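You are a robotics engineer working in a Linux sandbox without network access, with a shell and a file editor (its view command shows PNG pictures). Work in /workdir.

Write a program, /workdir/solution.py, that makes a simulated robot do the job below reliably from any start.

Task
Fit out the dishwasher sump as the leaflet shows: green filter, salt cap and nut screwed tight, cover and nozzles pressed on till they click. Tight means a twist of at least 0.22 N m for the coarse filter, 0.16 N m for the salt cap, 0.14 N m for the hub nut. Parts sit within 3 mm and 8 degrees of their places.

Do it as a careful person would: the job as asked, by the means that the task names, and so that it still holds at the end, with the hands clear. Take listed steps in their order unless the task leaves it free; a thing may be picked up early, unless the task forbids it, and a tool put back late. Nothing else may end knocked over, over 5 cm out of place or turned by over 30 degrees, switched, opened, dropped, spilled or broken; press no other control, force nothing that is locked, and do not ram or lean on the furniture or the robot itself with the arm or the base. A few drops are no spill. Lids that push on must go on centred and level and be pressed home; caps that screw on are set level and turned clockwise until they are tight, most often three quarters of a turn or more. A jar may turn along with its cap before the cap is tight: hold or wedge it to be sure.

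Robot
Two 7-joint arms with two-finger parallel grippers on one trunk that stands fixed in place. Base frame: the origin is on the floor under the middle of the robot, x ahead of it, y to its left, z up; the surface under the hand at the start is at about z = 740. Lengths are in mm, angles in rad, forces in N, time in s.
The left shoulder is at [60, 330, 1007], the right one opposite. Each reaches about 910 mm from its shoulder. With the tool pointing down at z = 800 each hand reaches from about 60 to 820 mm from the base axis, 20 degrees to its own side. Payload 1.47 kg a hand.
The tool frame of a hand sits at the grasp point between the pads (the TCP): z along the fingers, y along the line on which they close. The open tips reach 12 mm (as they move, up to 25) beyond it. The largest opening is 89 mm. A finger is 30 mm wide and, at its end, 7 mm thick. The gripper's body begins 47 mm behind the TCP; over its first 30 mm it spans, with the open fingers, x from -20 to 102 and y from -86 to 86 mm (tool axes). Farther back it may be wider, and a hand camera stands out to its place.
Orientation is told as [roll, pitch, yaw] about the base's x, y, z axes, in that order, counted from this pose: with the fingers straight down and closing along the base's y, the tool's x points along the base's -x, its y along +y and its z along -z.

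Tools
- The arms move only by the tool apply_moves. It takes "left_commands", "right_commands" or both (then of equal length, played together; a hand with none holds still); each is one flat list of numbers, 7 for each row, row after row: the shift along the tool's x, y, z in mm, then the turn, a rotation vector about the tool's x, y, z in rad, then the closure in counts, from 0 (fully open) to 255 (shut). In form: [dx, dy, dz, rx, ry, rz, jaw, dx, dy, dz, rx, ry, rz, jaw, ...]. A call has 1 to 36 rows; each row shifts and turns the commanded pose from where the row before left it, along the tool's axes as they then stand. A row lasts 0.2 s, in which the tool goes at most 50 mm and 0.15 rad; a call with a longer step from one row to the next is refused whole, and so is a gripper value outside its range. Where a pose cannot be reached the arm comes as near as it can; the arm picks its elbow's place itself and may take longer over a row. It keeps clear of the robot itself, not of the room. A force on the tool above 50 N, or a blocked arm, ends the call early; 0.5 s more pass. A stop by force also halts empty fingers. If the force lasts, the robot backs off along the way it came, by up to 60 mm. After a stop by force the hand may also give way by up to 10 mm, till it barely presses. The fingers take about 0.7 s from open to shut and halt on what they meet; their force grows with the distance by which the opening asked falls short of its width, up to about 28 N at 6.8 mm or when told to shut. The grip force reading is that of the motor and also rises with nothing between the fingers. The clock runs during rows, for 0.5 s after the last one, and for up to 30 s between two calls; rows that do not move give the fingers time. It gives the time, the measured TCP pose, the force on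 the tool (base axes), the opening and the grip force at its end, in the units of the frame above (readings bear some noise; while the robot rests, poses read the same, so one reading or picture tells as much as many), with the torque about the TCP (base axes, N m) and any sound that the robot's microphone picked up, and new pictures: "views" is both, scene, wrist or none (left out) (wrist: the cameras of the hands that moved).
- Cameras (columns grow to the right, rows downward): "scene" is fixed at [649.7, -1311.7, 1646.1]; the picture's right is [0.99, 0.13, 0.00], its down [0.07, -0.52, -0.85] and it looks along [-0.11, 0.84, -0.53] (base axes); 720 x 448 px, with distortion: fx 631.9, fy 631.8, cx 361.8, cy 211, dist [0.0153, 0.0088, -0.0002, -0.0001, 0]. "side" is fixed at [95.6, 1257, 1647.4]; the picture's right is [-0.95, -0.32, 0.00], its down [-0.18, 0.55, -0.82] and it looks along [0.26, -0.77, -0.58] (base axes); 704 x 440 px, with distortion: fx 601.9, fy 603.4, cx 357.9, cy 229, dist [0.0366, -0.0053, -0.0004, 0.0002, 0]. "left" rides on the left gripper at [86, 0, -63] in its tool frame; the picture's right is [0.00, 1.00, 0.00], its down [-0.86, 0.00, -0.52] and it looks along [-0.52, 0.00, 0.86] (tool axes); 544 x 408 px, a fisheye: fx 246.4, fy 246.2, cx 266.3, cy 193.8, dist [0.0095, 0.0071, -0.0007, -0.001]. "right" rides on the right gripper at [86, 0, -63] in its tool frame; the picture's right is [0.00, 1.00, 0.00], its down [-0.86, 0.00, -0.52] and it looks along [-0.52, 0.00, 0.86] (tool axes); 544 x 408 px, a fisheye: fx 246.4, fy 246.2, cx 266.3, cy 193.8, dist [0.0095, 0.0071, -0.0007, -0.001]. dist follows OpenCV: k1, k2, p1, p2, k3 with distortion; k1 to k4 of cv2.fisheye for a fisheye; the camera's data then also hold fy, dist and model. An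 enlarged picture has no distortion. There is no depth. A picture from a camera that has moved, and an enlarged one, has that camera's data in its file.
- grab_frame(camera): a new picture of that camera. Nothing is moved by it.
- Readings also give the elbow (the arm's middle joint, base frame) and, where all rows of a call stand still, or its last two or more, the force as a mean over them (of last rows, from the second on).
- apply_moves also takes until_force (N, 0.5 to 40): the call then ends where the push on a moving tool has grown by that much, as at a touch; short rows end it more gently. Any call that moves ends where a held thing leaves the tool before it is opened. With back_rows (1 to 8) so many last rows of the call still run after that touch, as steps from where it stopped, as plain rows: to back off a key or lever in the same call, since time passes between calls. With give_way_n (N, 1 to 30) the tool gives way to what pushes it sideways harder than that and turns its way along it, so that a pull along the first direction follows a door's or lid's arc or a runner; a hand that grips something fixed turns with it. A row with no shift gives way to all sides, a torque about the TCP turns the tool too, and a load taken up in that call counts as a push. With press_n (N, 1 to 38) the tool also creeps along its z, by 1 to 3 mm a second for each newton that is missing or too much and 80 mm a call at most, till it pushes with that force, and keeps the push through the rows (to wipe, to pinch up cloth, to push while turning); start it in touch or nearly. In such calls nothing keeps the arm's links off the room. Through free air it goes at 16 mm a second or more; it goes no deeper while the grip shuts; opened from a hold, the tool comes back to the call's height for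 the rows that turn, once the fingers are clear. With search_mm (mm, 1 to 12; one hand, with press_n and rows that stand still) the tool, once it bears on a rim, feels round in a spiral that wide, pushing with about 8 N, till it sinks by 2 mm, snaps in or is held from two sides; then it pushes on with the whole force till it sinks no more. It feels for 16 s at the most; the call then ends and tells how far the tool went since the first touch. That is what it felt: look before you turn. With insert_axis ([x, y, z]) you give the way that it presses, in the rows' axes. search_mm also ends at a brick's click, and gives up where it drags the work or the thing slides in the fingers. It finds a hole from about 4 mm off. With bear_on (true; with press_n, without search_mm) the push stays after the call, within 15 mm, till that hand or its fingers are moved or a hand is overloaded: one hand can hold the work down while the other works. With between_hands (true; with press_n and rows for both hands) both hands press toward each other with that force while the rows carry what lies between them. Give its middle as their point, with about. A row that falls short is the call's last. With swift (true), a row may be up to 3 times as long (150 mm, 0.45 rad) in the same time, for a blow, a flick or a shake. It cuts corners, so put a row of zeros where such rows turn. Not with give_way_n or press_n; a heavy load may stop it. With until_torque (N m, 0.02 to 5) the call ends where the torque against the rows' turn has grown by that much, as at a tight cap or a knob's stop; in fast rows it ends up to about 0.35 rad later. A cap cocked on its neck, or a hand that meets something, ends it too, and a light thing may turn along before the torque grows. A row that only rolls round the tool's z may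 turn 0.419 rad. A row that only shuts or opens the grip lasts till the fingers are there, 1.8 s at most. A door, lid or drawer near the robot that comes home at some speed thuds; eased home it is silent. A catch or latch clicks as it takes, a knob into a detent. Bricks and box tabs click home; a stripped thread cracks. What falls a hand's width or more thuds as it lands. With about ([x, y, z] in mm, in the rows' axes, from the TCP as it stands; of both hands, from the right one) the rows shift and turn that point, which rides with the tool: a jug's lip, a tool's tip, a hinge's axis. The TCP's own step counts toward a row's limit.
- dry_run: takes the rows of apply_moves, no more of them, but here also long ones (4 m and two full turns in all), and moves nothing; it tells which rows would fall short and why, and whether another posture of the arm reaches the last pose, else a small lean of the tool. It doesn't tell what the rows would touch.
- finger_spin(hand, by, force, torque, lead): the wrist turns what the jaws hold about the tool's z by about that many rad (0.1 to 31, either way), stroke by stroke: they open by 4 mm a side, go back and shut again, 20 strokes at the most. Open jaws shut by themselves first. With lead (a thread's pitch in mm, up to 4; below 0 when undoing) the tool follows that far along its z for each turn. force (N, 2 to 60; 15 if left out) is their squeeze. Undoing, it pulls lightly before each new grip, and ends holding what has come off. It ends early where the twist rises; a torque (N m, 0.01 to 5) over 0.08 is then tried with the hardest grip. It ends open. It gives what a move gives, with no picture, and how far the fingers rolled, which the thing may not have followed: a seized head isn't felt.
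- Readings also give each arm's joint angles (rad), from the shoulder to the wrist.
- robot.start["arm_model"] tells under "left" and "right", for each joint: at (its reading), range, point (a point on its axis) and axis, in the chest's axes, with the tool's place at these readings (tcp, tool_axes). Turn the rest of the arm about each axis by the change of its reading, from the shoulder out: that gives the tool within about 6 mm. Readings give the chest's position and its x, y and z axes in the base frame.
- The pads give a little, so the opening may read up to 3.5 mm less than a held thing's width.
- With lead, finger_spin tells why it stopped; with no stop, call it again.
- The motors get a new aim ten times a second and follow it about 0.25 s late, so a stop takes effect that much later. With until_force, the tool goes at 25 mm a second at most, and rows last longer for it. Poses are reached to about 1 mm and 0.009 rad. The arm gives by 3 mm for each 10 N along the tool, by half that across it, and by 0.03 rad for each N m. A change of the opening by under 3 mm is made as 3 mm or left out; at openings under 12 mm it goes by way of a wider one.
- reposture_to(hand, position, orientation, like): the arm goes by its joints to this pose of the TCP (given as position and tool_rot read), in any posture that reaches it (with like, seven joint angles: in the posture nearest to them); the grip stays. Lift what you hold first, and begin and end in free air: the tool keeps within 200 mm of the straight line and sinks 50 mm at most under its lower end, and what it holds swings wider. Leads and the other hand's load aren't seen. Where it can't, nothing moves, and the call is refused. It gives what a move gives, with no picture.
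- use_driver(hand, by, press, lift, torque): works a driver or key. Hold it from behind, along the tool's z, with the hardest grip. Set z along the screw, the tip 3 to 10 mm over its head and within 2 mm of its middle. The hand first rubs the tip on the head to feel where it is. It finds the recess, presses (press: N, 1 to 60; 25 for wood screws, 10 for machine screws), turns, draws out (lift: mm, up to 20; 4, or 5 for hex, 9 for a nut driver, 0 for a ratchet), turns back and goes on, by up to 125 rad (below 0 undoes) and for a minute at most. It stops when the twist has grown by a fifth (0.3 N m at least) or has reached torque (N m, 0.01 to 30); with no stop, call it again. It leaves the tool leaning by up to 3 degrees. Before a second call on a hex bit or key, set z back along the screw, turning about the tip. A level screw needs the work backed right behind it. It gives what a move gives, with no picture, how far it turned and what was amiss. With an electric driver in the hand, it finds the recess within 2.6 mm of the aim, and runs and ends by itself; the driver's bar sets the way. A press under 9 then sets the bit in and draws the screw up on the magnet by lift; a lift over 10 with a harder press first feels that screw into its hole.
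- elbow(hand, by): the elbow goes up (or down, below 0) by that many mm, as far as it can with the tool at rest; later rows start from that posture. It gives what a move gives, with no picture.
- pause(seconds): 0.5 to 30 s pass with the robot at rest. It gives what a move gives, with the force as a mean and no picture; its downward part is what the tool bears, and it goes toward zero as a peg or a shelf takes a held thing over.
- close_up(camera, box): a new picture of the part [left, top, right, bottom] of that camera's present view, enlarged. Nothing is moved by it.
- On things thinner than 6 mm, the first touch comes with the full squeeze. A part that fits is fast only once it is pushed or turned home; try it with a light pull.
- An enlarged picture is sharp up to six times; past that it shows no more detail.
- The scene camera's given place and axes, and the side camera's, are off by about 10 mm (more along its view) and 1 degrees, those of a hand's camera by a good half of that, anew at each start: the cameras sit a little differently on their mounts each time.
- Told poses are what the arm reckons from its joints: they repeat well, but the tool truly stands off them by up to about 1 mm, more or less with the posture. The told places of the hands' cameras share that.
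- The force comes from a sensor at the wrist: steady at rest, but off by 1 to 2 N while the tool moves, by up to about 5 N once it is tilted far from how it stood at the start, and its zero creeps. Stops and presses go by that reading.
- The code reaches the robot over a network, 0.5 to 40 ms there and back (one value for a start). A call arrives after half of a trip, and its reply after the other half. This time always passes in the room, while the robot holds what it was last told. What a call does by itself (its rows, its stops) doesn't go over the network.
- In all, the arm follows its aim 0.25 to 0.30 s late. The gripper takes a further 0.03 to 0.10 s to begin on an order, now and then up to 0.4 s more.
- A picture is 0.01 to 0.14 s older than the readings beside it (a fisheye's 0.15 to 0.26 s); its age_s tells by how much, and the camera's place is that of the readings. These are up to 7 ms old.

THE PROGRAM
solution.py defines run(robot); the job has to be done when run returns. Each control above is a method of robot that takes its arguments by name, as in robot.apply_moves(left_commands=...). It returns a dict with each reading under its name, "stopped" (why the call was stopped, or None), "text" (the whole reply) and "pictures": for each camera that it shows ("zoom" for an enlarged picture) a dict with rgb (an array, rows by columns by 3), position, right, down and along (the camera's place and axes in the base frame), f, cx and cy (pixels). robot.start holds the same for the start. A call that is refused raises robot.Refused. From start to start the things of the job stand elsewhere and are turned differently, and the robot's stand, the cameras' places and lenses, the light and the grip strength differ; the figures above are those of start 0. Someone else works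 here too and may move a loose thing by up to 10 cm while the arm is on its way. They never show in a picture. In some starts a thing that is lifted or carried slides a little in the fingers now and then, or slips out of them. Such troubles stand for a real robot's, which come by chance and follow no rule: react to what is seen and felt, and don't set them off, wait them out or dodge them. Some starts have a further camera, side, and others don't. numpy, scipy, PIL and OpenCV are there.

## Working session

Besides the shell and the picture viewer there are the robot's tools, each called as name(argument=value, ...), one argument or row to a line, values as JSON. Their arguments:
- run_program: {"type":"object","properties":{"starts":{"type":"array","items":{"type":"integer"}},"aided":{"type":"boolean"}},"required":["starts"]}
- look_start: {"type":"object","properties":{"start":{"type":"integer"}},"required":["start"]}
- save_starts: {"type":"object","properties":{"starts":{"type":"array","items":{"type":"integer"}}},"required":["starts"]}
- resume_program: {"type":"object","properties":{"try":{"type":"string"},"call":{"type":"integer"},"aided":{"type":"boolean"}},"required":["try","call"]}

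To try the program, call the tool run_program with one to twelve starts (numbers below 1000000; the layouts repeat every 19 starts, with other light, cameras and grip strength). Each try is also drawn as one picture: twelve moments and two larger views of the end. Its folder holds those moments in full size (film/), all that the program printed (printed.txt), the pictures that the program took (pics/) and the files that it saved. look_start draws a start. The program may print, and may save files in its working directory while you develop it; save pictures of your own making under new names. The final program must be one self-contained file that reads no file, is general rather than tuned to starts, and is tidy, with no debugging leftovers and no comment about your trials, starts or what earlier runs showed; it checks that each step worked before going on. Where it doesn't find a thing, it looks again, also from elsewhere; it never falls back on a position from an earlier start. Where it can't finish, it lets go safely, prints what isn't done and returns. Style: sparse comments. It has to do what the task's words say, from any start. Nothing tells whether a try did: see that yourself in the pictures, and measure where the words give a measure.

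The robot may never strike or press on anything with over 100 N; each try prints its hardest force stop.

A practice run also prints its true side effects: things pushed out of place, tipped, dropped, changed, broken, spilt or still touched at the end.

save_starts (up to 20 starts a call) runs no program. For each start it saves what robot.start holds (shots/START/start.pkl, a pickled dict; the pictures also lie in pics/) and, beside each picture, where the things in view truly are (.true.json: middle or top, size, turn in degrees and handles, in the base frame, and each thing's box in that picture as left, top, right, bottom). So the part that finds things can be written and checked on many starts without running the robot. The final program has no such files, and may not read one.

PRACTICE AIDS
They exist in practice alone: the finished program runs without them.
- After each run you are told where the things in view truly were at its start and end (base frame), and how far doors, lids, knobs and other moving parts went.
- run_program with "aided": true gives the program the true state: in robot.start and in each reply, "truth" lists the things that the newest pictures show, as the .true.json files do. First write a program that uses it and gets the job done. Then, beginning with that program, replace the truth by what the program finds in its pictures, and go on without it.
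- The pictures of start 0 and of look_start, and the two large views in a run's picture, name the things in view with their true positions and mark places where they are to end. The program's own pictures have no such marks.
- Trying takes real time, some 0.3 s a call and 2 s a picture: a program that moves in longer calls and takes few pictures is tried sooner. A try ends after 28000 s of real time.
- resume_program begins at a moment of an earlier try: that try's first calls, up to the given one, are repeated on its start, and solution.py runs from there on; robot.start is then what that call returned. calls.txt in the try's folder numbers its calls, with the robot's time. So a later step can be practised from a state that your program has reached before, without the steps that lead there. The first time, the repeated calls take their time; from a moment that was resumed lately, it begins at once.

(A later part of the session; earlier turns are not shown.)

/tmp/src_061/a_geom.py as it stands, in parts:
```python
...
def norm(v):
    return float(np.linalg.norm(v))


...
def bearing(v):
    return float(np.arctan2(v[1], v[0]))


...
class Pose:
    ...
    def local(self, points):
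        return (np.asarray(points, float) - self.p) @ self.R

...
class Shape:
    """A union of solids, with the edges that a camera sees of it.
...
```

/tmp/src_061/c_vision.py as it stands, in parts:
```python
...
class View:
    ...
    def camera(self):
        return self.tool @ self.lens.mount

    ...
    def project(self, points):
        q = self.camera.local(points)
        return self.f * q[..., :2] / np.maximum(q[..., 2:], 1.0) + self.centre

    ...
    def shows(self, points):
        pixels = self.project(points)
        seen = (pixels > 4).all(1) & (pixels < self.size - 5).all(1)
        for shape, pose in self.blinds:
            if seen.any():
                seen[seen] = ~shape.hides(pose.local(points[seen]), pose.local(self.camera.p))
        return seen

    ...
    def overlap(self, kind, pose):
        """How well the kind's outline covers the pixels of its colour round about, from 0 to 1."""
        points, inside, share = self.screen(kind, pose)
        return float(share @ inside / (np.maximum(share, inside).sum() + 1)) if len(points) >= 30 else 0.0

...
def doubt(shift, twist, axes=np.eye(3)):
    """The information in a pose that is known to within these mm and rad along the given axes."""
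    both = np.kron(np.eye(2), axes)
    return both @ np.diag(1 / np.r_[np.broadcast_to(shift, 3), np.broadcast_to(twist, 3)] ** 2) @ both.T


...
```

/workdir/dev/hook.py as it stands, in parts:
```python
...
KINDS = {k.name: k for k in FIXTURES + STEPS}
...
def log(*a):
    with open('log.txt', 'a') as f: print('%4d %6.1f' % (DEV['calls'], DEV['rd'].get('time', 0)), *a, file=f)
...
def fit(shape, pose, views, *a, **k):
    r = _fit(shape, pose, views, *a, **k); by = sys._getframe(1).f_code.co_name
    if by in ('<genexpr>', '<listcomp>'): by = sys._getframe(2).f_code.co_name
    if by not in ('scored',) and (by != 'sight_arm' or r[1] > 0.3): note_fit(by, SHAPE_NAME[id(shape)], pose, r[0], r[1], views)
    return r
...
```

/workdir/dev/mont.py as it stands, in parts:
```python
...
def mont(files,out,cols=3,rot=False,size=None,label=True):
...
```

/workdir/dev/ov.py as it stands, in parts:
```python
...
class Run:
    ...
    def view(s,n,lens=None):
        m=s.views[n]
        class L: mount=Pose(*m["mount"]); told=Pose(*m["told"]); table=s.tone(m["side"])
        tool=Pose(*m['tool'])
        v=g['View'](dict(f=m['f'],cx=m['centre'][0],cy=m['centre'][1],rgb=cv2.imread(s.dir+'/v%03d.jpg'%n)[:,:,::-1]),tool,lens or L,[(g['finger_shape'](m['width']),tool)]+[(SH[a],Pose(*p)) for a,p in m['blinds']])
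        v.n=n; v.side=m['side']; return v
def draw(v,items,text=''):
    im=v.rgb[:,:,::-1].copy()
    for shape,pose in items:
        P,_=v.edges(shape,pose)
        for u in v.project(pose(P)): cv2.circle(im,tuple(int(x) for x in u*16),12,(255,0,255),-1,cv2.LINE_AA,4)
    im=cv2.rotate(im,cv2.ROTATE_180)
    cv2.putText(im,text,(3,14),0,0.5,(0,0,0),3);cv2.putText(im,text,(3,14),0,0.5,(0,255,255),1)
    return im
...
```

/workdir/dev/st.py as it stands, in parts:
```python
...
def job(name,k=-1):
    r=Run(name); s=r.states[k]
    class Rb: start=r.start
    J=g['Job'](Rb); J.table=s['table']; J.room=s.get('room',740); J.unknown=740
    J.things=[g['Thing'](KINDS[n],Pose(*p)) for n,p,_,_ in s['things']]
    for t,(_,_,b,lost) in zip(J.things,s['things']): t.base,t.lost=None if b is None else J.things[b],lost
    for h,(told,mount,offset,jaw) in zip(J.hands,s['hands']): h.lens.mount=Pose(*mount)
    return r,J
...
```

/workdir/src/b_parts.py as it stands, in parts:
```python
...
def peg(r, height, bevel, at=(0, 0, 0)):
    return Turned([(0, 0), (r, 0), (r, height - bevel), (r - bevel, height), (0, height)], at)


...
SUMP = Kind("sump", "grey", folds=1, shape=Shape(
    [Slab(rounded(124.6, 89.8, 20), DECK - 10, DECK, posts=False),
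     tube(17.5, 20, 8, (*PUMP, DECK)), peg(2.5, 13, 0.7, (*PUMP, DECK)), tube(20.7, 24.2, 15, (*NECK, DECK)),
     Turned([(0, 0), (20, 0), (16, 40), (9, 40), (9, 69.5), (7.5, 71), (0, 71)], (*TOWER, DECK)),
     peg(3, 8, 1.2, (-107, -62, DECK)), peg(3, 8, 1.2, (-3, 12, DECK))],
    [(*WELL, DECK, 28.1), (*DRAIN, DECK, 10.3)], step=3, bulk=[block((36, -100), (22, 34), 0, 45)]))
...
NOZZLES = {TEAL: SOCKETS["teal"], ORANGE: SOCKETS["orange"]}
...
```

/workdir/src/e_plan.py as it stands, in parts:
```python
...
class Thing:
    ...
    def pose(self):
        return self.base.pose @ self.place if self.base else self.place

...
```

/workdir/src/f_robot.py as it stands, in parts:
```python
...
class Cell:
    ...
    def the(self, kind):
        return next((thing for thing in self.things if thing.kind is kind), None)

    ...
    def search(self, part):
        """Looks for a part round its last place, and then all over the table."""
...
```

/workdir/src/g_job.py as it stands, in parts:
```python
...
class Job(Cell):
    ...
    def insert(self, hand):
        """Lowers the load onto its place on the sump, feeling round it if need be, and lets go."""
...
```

View /workdir/runs/066_start184/film.png

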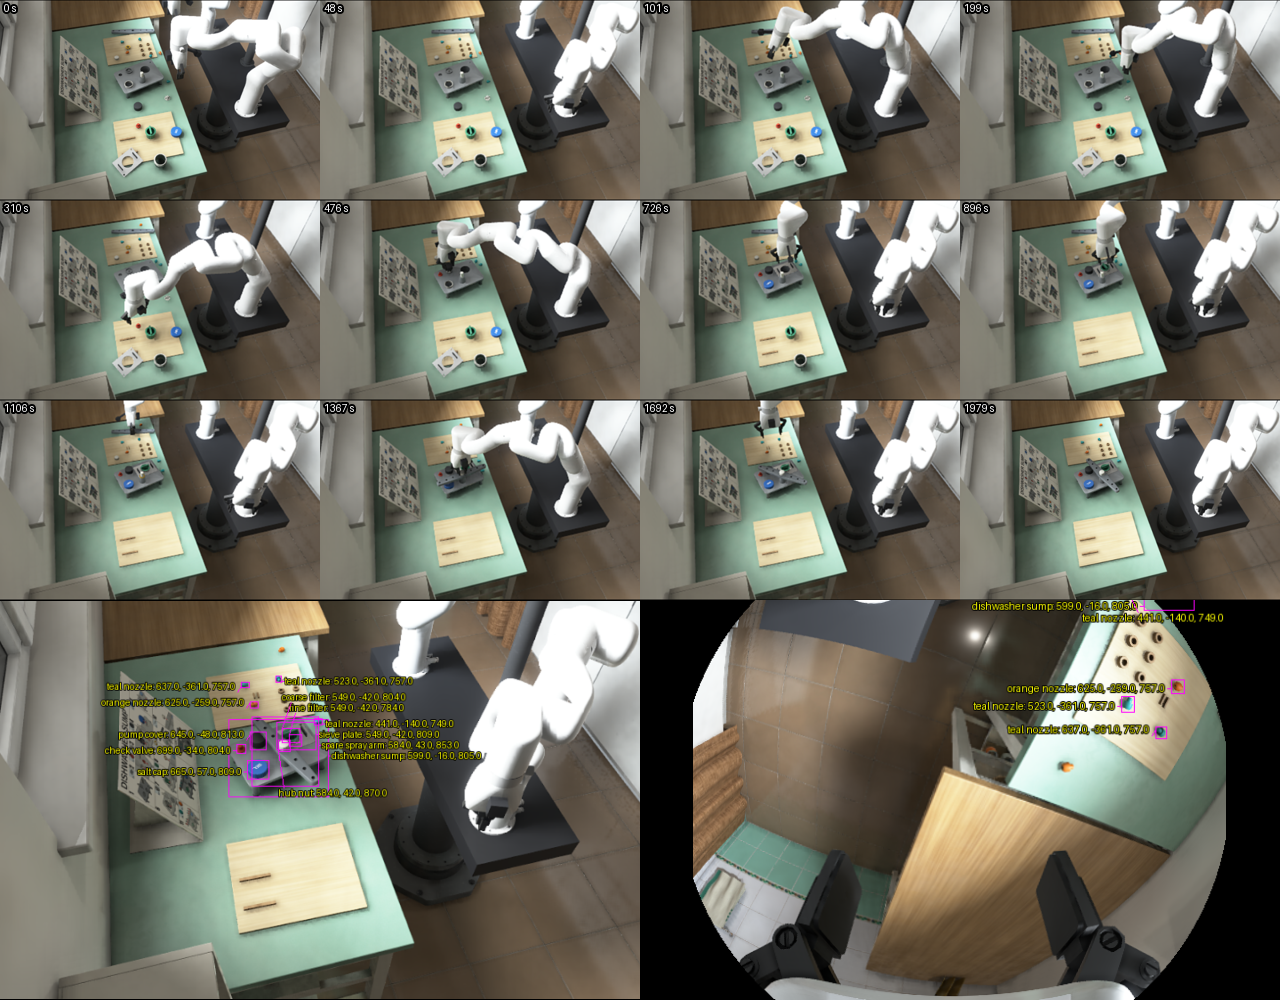

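```bash
cd /workdir && L=runs/066_start184/log.txt; grep -n "teal\|put_down\|SETBACK" $L | grep -v "settings\|spot\|detour\|look_on" | awk '/pin_down/{k=$0; sub(/.*v \[/,"",k); sub(/\].*/,"",k); if(k==last) {line=$0; next} if(line!="")print line; line=$0; last=k; next} {if(line!="")print line; line=""; print}' | tr -s ' ' | cut -c1-135 | head -75
```

```text
94: 108 144.9 > bring_out teal nozzle
97: 108 144.9 > study left teal nozzle
105: 119 193.8 fit#24 pin_down teal nozzle v [30, 31] score 1.17 [416.73 42.22 749.23] tilt 89.8>-7 yaw 2.0 moved [ 0.55 -0.25 0.39] [-
106: 119 193.8 fit#25 settle teal nozzle v [30, 31] score 0.73 [416.73 42.23 749.25] tilt 90.0>-7 yaw 25.2 moved [-0.01 -0. 0.26] [-0.0
110: 119 193.8 > pick teal nozzle <left cost 0.8 [424.17 41.27 766.72] tilt 0.0>-4 yaw 172.7 w 18+12 q [ 0.71 0.33 -0.04 2.27 0.02 0.54
117: 127 205.0 fit#26 pick teal nozzle v [32] score 0.00 [416.73 42.23 749.25] tilt 90.0>-7 yaw 25.2 moved [0. 0. 0.] [0. 0. 0.]
120: 129 207.4 > put_down left <left cost 0.9 [ 461.74 -136.98 767.47] tilt 0.0>-120 yaw 60.0 w 18+12 q [ 0.86 0.74 -0. 1.58 -0. 0.83 -
128: 135 217.4 > bring_out teal nozzle
131: 135 217.4 > study right teal nozzle
138: 145 231.2 fit#27 pin_down teal nozzle v [33, 34] score 1.19 [ 477.37 -198.51 757.19] tilt 90.2>63 yaw 179.1 moved [-0.43 0.83 -0.3
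139: 145 231.2 fit#28 settle teal nozzle v [33, 34] score 0.80 [ 477.39 -198.5 757.17] tilt 90.1>63 yaw 162.9 moved [0. 0.01 0.16] [-0.
143: 145 231.2 > pick teal nozzle <right cost 0.0 [ 483.42 -186.43 774.62] tilt 0.0>-105 yaw -116.6 w 18+12 q [ 0.36 0.27 -0.03 2.33 0.
149: 152 241.8 fit#29 pick teal nozzle v [35] score 0.82 [ 477.45 -198.32 757.51] tilt 90.0>63 yaw 161.5 moved [0.08 0.18 0.34] [ 0.01 
152: 154 244.2 > put_down right <right cost 0.1 [ 437.52 -100. 767.46] tilt 0.1>-0 yaw -0.0 w 18+12 q [ 0.55 0.28 0. 2.35 0. 0.51 -2.6 
181: 176 276.6 > put_down right <right cost 1.8 [ 479.68 -520.18 771.02] tilt 26.3>-150 yaw -150.0 w 18+12 q [-0.5 0.28 0. 2.38 1.06 0.
820: 790 1018.3 > bring_out teal nozzle
823: 790 1018.3 > study right teal nozzle
832: 802 1035.9 fit#133 pin_down teal nozzle v [140, 141] score 1.23 [ 465.23 -130.01 749.24] tilt 89.9>-120 yaw 151.0 moved [-0.48 0.1
833: 802 1035.9 fit#134 settle teal nozzle v [140, 141] score 0.80 [ 465.24 -130. 749.25] tilt 90.0>-120 yaw 150.1 moved [0.01 0. 0.25]
837: 802 1035.9 > pick teal nozzle <right cost 0.2 [ 458.47 -141.68 766.72] tilt 0.0>123 yaw 59.9 w 18+12 q [ 0.44 0.27 -0. 2.36 -0. 0.
843: 809 1050.5 fit#135 pick teal nozzle v [142] score 0.82 [ 465.13 -130.07 749.23] tilt 89.9>-120 yaw 151.1 moved [-0.09 -0.07 -0. ] 
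846: 811 1053.3 > put_down right <right cost 0.1 [ 442.51 -140. 767.46] tilt 0.0>0 yaw 180.0 w 18+12 q [ 0.46 0.24 -0. 2.41 0. 0.49 0.4
854: 817 1063.3 > bring_out teal nozzle
1043: 996 1376.4 ===== teal nozzle cpu 108
1048:1002 1382.4 PROBE absent teal nozzle fit 165 0.00
1051:1002 1382.4 > study right teal nozzle
1064:1014 1401.7 fit#170 pin_down teal nozzle v [172, 173] score 0.00 [ 429.09 -102.59 758.18] tilt 116.9>-1 yaw 177.3 moved [ 1.07 -2.
1066:1014 1401.7 > search teal nozzle
1074:1021 1411.0 > study right teal nozzle
1080:1030 1429.7 fit#175 pin_down teal nozzle v [176, 177] score 1.18 [451.28 -52.23 749.58] tilt 90.0>-180 yaw -140.6 moved [ 2.92 -2.
1081:1030 1429.7 fit#176 settle teal nozzle v [176, 177] score 0.75 [451.28 -52.23 749.57] tilt 90.0>-180 yaw -110.6 moved [0. 0. 0.58]
1086:1030 1429.7 > dislodge teal nozzle 
1089:1030 1429.7 > pick teal nozzle <right cost 3.8 [428.11 -52.31 767.81] tilt 60.2>-180 yaw -179.8 w 18+12 q [-0.1 0.64 1. 2.56 -2.2 
1095:1037 1442.2 fit#177 pick teal nozzle v [178] score 0.79 [451.46 -52.27 749.44] tilt 89.9>180 yaw -160.8 moved [ 0.17 0.01 -0.12] [
1098:1039 1444.6 > put_down right <right cost 3.8 [ 427.82 -100. 768.23] tilt 60.2>180 yaw 180.0 w 18+12 q [-0.22 0.54 1. 2.67 -2.28 1.
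1107:1045 1452.5 > study right teal nozzle
1115:1056 1467.0 fit#178 pin_down teal nozzle v [179, 180] score 1.22 [ 450.81 -101.83 749.61] tilt 90.0>-180 yaw -90.6 moved [-0.42 -1
1116:1056 1467.0 fit#179 settle teal nozzle v [179, 180] score 0.76 [ 450.82 -101.83 749.61] tilt 90.0>-180 yaw -89.8 moved [ 0. -0. 0.
1120:1056 1467.0 > pick teal nozzle <left cost 2.5 [ 423.5 -101.87 767.74] tilt 4.1>-180 yaw 0.1 w 18+12 q [ 0.89 0.56 -0. 1.89 -0.09 0
1128:1065 1483.7 fit#180 pick teal nozzle v [181] score 0.04 [ 450.91 -100.52 749.63] tilt 90.0>179 yaw -90.7 moved [0.1 1.44 0.02] [-0
1129:1065 1483.7 ! SETBACK in pick the teal nozzle is no longer where it was
1143:1076 1502.1 > study right teal nozzle
1153:1085 1513.9 fit#187 pin_down teal nozzle v [184, 185] score 0.61 [ 441.37 -130.67 763.43] tilt 157.8>-90 yaw -101.4 moved [0.36 0.
1164:1095 1526.9 fit#192 pin_down teal nozzle v [186, 187] score 0.69 [ 441.2 -134.76 761.69] tilt 157.6>-65 yaw -82.0 moved [ 0.17 -0.
1168:1095 1526.9 > dislodge teal nozzle 
1206:1131 1592.9 > study right teal nozzle
1210:1138 1607.1 fit#199 pin_down teal nozzle v [194, 195] score 1.18 [ 429.5 -139.27 749.19] tilt 90.0>-0 yaw -90.0 moved [-0.22 0.62 
1213:1138 1607.1 > drag teal nozzle
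1232:1151 1631.1 > study right teal nozzle
1244:1162 1647.1 fit#204 pin_down teal nozzle v [196, 197] score 0.46 [ 444.34 -143.55 762.19] tilt 161.3>99 yaw 98.7 moved [ 0.03 -1.8
1246:1162 1647.1 > search teal nozzle
1253:1169 1658.1 > study right teal nozzle
1262:1178 1669.5 fit#211 pin_down teal nozzle v [200, 201] score 1.15 [453.83 -2.51 749.19] tilt 90.3>-22 yaw -143.4 moved [-2.3 0.2 0.
1268:1187 1681.0 fit#212 pin_down teal nozzle v [202, 203] score 1.17 [453.95 -2.52 749.3 ] tilt 89.8>-22 yaw 65.2 moved [0.13 0. 0.22]
1273:1187 1681.0 > dislodge teal nozzle 
1296:1208 1718.2 > drag teal nozzle
1298:1208 1718.2 ! SETBACK in dislodge no way was found to take the teal nozzle
1307:1214 1730.3 > study right teal nozzle
1313:1223 1747.3 fit#219 pin_down teal nozzle v [210, 211] score 1.17 [453.75 -2.27 749.32] tilt 90.1>-22 yaw 77.6 moved [-0.2 0.24 -0.
1317:1223 1747.3 > dislodge teal nozzle 
1328:1231 1762.2 > drag teal nozzle
1330:1231 1762.2 ! SETBACK in dislodge no way was found to take the teal nozzle
1339:1237 1773.3 > study right teal nozzle
1348:1249 1789.8 fit#224 pin_down teal nozzle v [216, 217] score 1.14 [453.82 -2.29 749.47] tilt 90.0>-22 yaw 66.6 moved [ 0.06 -0.04 0
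1352:1249 1789.8 > dislodge teal nozzle 
1364:1257 1801.5 > drag teal nozzle
1366:1257 1801.5 ! SETBACK in dislodge no way was found to take the teal nozzle
1376:1263 1811.3 > study right teal nozzle
1384:1274 1828.5 fit#231 pin_down teal nozzle v [222, 223] score 1.10 [454.04 -2.46 749.34] tilt 89.8>-22 yaw 57.7 moved [ 0.25 -0.08 -
1388:1274 1828.5 > dislodge teal nozzle 
1397:1280 1840.8 > drag teal nozzle
1399:1280 1840.8 ! SETBACK in dislodge no way was found to take the teal nozzle
1410:1286 1851.3 > study right teal nozzle
1415:1294 1865.8 fit#238 pin_down teal nozzle v [228, 229] score 1.15 [453.98 -2.31 749.52] tilt 90.0>-22 yaw 69.5 moved [-0.08 0.09 0.
1419:1294 1865.8 > dislodge teal nozzle 
```

```bash
cd /workdir && sed -n 1120,1129p runs/066_start184/log.txt | cut -c1-170; sed -n 1098,1106p runs/066_start184/log.txt | cut -c1-150; ./py dev/ov.py 066_start184 /tmp/m.png -c 4 -s 330 v179-183 v198-199 v202-203 v184-185 v192
```

```text
1056 1467.0 > pick teal nozzle <left cost 2.5 [ 423.5  -101.87  767.74] tilt 4.1>-180 yaw 0.1 w 18+12 q [ 0.89  0.56 -0.    1.89 -0.09  0.64 -2.18]>
1057 1468.9       . l apply 1  [ 250.4  520.1 1060.2] F [ 0.   0.3 -0.1] Tz -0.01 w 30.4 
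1058 1471.0       . r repos 0  [ 348.2 -308.2  938.2] F [0.5 1.7 0.1] Tz -0.04 w 88.8 
1059 1473.5       . r repos 0  [ 250.2 -521.2 1059.4] F [ 0.3  1.8 -0.3] Tz -0.02 w 88.8 
1060 1475.8       . l repos 0  [336.7 208.5 971. ] F [-0.2  0.3 -0.3] Tz -0.01 w 30.4 
1061 1478.4       . l repos 0  [ 424.  -101.2  883. ] F [-0.1  0.3  0.2] Tz -0.02 w 30.4 
1062 1480.3       . l apply 3  [ 422.7 -101.9  807.9] F [-0.1  0.4 -0.1] Tz -0.01 w 30.4 
1063 1482.6       . l apply 9 {'until_force': 6} [ 423.  -102.5  767.8] F [0.1 0.1 0.3] Tz 0.0 w 30.4 
1065 1483.7     fit#180 pick teal nozzle v [181] score 0.04 [ 450.91 -100.52  749.63] tilt 90.0>179 yaw -90.7 moved [0.1  1.44 0.02] [-0.    0.01 -0.7 ]
1065 1483.7   ! SETBACK in pick the teal nozzle is no longer where it was
1039 1444.6 > put_down right <right cost 3.8 [ 427.82 -100.    768.23] tilt 60.2>180 yaw 180.0 w 18+12 q [-0.22  0.54  1.    2.67 -2.28  1.26  2.68]>
1040 1445.5       . r apply 2  [428.8 -53.6 822.1] F [0.2 1.7 0.2] Tz -0.27 w 17.9 
1041 1446.4       . r repos 0  [ 427.9 -101.4  822.9] F [0.2 1.5 0.3] Tz -0.24 w 17.9 
1042 1447.5       . r apply 2  [ 428.  -101.   797.7] F [0.  1.2 0.4] Tz -0.21 w 17.9 
1043 1450.4       . r apply 11 {'until_force': 4} [ 428.6 -101.   766.6] F [0.1 1.5 0.6] Tz -0.24 w 17.9 stopped in row 11 (right hand): the force on 
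1044 1451.4       . r apply 1  [ 428.5 -101.   766.6] F [0.2 1.6 0.3] Tz -0.25 w 30.4 
1045 1452.5       . r apply 3  [ 428.2 -100.9  796.6] F [0.3 1.8 0.4] Tz -0.27 w 30.4 
1045 1452.5 > settings  teal nozzle
1045 1452.5 < settings  cpu 0.4
```

View /tmp/m.png

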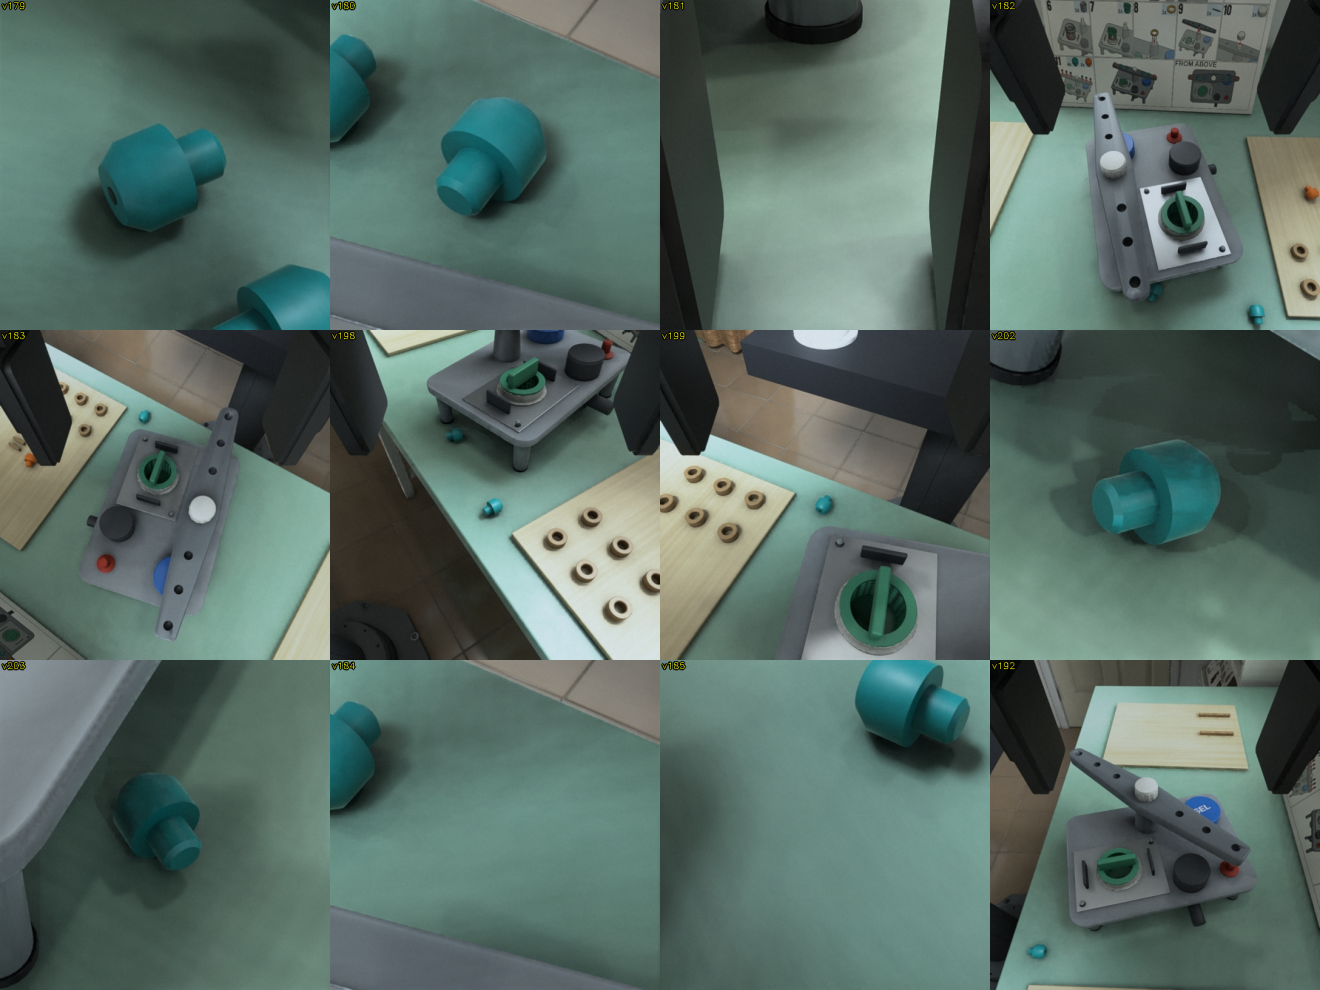

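```bash
cd /workdir && ./py - <<'E'
import sys,re,glob; sys.path.insert(0,'dev')
import numpy as np
num=r'[-\d.e]+'
out=[]
for f in sorted(glob.glob('runs/0[456]*/log.txt')):
    if int(f[5:8])<46: continue
    L=open(f).read().split('\n'); last=None; pend=[]
    for l in L:
        m=re.search(r'> pick (\w+ nozzle)',l)
        if '> pick' in l: last=m.group(1) if m else None
        m=re.search(r'> put_down \w+ <\w+ cost \S+ \[ *(%s) +(%s) +(%s) *\] tilt (%s)'%(num,num,num,num),l)
        if m and last: pend.append((last,np.array([float(m.group(i)) for i in (1,2)]),float(m.group(4))))
        m=re.search(r'settle (\w+ nozzle) .* score \S+ \[ *(%s) +(%s) +(%s) *\] tilt (%s)>(%s)'%((num,)*5),l)
        if m:
            a=np.radians(float(m.group(6))); p=np.array([float(m.group(2)),float(m.group(3))])+11*np.array([np.cos(a),np.sin(a)])
            c=[(np.linalg.norm(p-q),i) for i,(k,q,t) in enumerate(pend) if k==m.group(1)]
            if c and min(c)[0]<34: out.append((f[5:17],min(c)[0],pend[min(c)[1]][2])); pend.pop(min(c)[1])
    out+=[(f[5:17],999,t) for k,q,t in pend if 'Gave up' not in open(f.replace('log','printed')).read() or '184' in f]
d=np.array([o[1] for o in out]); print(len(d),np.percentile(d,[50,75,90,95]).round(1)); print([(a,round(b),t) for a,b,t in out if b>22])
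E
./py - <<'E'
import sys; sys.path.insert(0,'dev')
from st import *
r,J=job('066_start184',-1); sump=J.the(SUMP); print(sump.pose.p,np.degrees(sump.pose.yaw), sump.pose.local([464,-7,749]))
legs=Shape([peg(9,50,0.5,(sx*108,sy*73,0)) for sx in (1,-1) for sy in (1,-1)],step=3)
c=[]
for n,m in enumerate(r.views):
    v=r.view(n); e=sump.pose.local(v.camera.p); ang=np.degrees(np.arctan2(np.hypot(*e[:2]),e[2]))
    if ang>38 and v.shows(sump.pose([[0,0,70.]])+0)[0] | True and (np.abs(v.project(sump.pose([[0,0,30.]]))-v.size/2)<v.size/3).all(): c.append((ang,n,np.degrees(bearing(e))))
print([(round(a),n,round(b)) for a,n,b in sorted(c)[::-1][:16]])
ims=[]
for a,n,b in sorted(c)[::-1][:6]:
    v=r.view(n); v.blinds=[(Shape(SUMP.shape.solids[:1]),sump.pose)]; ims.append(draw(v,[(legs,sump.pose)],'v%d'%n))
mont(ims,'/tmp/m.png',label=False,cols=3,size=520)
E
```

```text
261 [ 3.2  7.8 14.4 17. ]
[('046_start52/', 999, 62.8), ('047_start61/', 999, 14.0), ('047_start63/', 999, 36.7), ('047_start69/', 999, 40.0), ('053_start121', 999, 10.1), ('057_start148', 999, 0.3), ('060_start160', 999, 20.1), ('060_start166', 999, 0.4), ('066_start184', 999, 26.3), ('066_start184', 999, 0.0), ('066_start184', 999, 60.2)]
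[595.8  -3.5 739.8] 14.430830860038313 [-128.6   29.5    9.2]
[(55, 198, -145), (53, 174, -147), (44, 86, 42), (43, 81, 9), (43, 80, 9), (43, 215, 129), (42, 221, -141), (42, 82, 24), (42, 227, -141), (40, 109, 180), (39, 46, -50), (38, 58, -59), (38, 57, -59), (38, 237, 151)]
```

View /tmp/m.png

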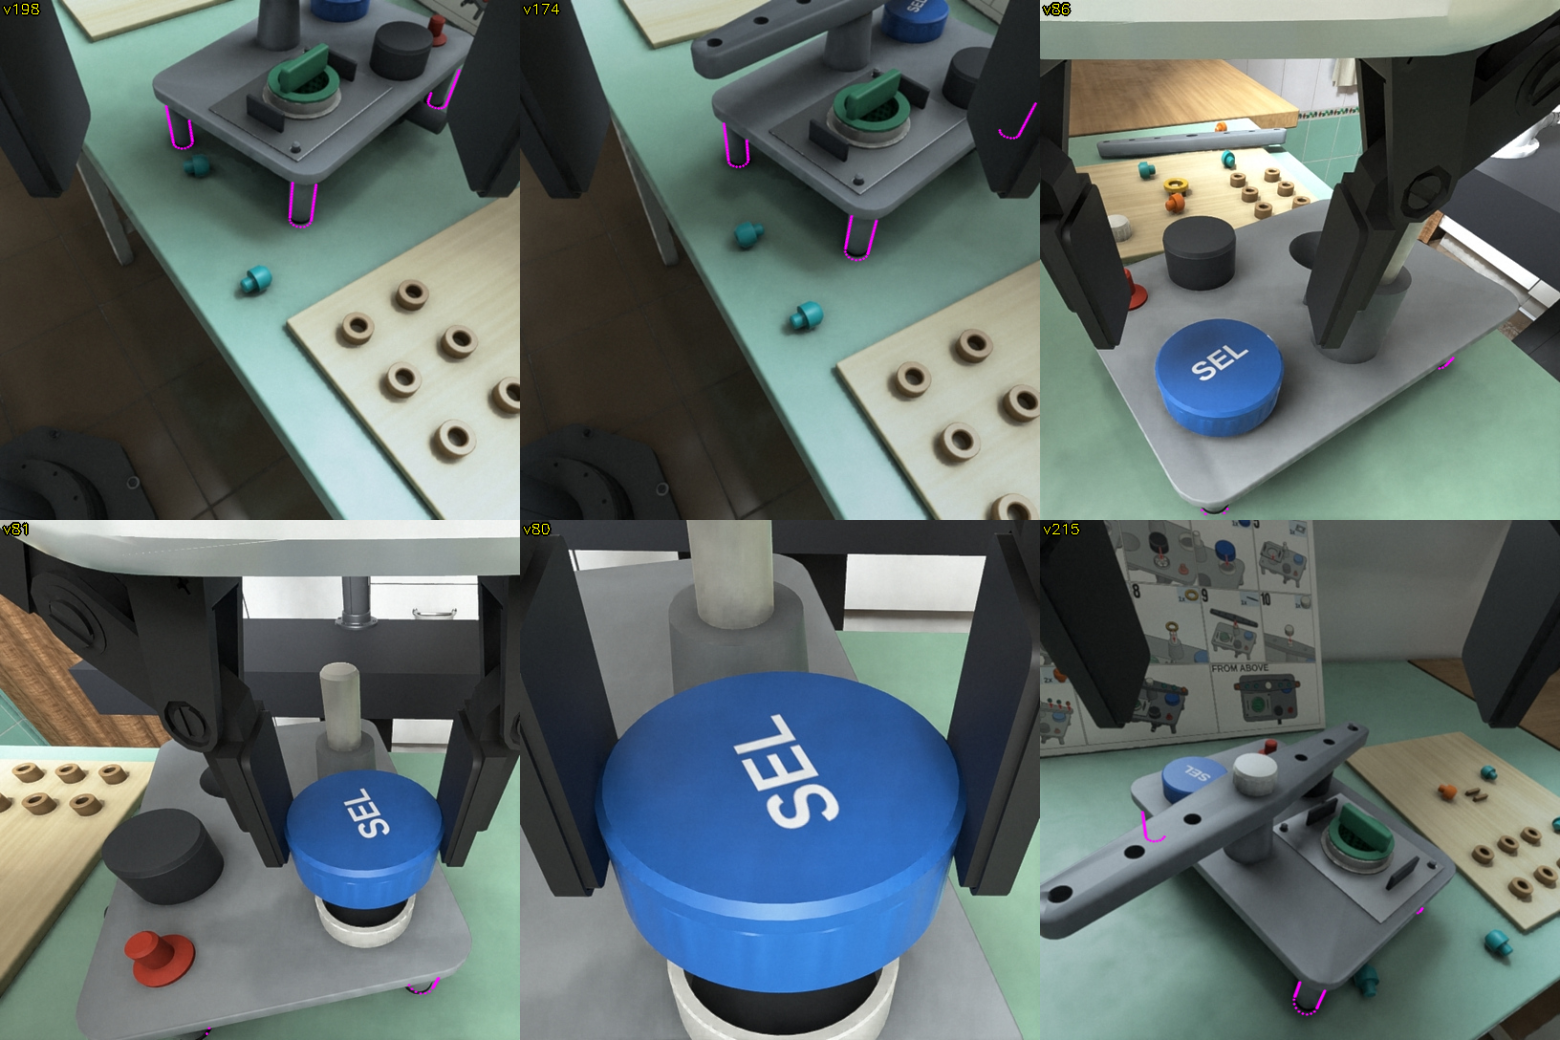

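```bash
cd /workdir && ./py - <<'E'
import sys,re; sys.path.insert(0,'dev')
from st import *
import collections
res=collections.defaultdict(list)
for d in sorted(glob.glob('/workdir/runs/066_*')):
    r=Run(d.split('/')[-1])
    for l in open(d+'/log.txt'):
        m=re.search(r'PROBE (\w+) (.*) fit (\d+)',l)
        if m:
            f=r.fits[int(m.group(3))]; K=KINDS[f['name']]; vs=[r.view(n) for n in f['views']]
            if K.colour!='grey' and K not in NOZZLES and m.group(1)=='present' and len(res[(f['name'],m.group(1))])>2: continue
            p,a=fit(K.shape,Pose(*f['pose']),vs,(0.3,),doubt((1, 1, 3), (0.05, 0.05, 0.2)))
            res[(f['name'],m.group(1))].append('%.2f/%.2f'%(a,np.mean([v.overlap(K,p) for v in vs])))
for k in sorted(res): print(k[0],k[1],' '.join(res[k]))
E
```

```text
bearing ring absent 0.50/0.00 0.46/0.00 0.21/0.00 0.50/0.00 0.41/0.00 0.47/0.00 0.48/0.00 0.47/0.00
bearing ring present 0.74/0.26 0.83/0.30 0.74/0.38
check valve absent 0.20/0.00 0.17/0.00 0.15/0.00 0.14/0.00 0.16/0.00 0.16/0.00 0.16/0.00 0.16/0.00
check valve present 0.76/0.97 0.78/0.97 0.71/0.96
coarse filter absent 0.31/0.00 0.35/0.00 0.29/0.00 0.35/0.00 0.28/0.00 0.40/0.00 0.30/0.00 0.32/0.00
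coarse filter present 0.68/0.73 0.73/0.65 0.68/0.74
fine filter absent 0.18/0.39 0.17/0.43 0.17/0.40 0.17/0.40 0.19/0.36 0.17/0.40 0.19/0.38 0.17/0.53
fine filter present 0.78/0.29 0.82/0.32 0.77/0.28 0.69/0.29 0.76/0.29 0.74/0.30 0.74/0.28 0.78/0.37
hub nut absent 0.18/0.46 0.14/0.45 0.19/0.43 0.19/0.40 0.17/0.43 0.21/0.42 0.18/0.44 0.20/0.43
hub nut present 0.78/0.46 0.74/0.50 0.68/0.41 0.71/0.42 0.59/0.38 0.79/0.48 0.78/0.49 0.76/0.47
impeller absent 0.18/0.36 0.18/0.36 0.14/0.36 0.23/0.36 0.17/0.35 0.18/0.36 0.21/0.36 0.24/0.33
impeller present 0.77/0.35 0.78/0.34 0.72/0.31 0.68/0.33 0.72/0.29 0.79/0.36 0.80/0.30 0.78/0.29
orange nozzle absent 0.20/0.00 0.19/0.00 0.17/0.00 0.19/0.00 0.20/0.00 0.18/0.00 0.13/0.00
orange nozzle present 0.77/0.70 0.72/0.71 0.72/0.68 0.75/0.77 0.45/0.68 0.52/0.45 0.79/0.67
pump cover absent 0.14/0.51 0.18/0.50 0.13/0.50 0.19/0.48 0.17/0.51 0.14/0.50 0.15/0.48 0.17/0.48
pump cover present 0.78/0.59 0.71/0.57 0.62/0.56 0.76/0.49 0.72/0.49 0.70/0.56 0.78/0.50 0.72/0.53
salt cap absent 0.23/0.00 0.24/0.01 0.15/0.00 0.17/0.00 0.16/0.00 0.18/0.00 0.14/0.00 0.20/0.00
salt cap present 0.75/0.91 0.74/0.94 0.66/0.93
sieve plate absent 0.34/0.50 0.36/0.57 0.18/0.54 0.32/0.40 0.33/0.39 0.24/0.51 0.32/0.45 0.31/0.48
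sieve plate present 0.71/0.50 0.73/0.42 0.77/0.35 0.67/0.36 0.75/0.51 0.73/0.48 0.71/0.49 0.72/0.52
spray arm absent 0.10/0.16 0.09/0.15 0.12/0.08 0.10/0.11 0.09/0.10 0.09/0.18 0.07/0.12 0.08/0.12
spray arm present 0.51/0.27 0.55/0.31 0.44/0.19 0.54/0.19 0.47/0.23 0.53/0.25 0.57/0.24 0.53/0.27
teal nozzle absent 0.11/0.00 0.13/0.00 0.08/0.00 0.15/0.03 0.11/0.00 0.09/0.00 0.19/0.06 0.22/0.03
teal nozzle present 0.76/0.67 0.70/0.71 0.74/0.70 0.78/0.75 0.77/0.72 0.79/0.78 0.75/0.79
```

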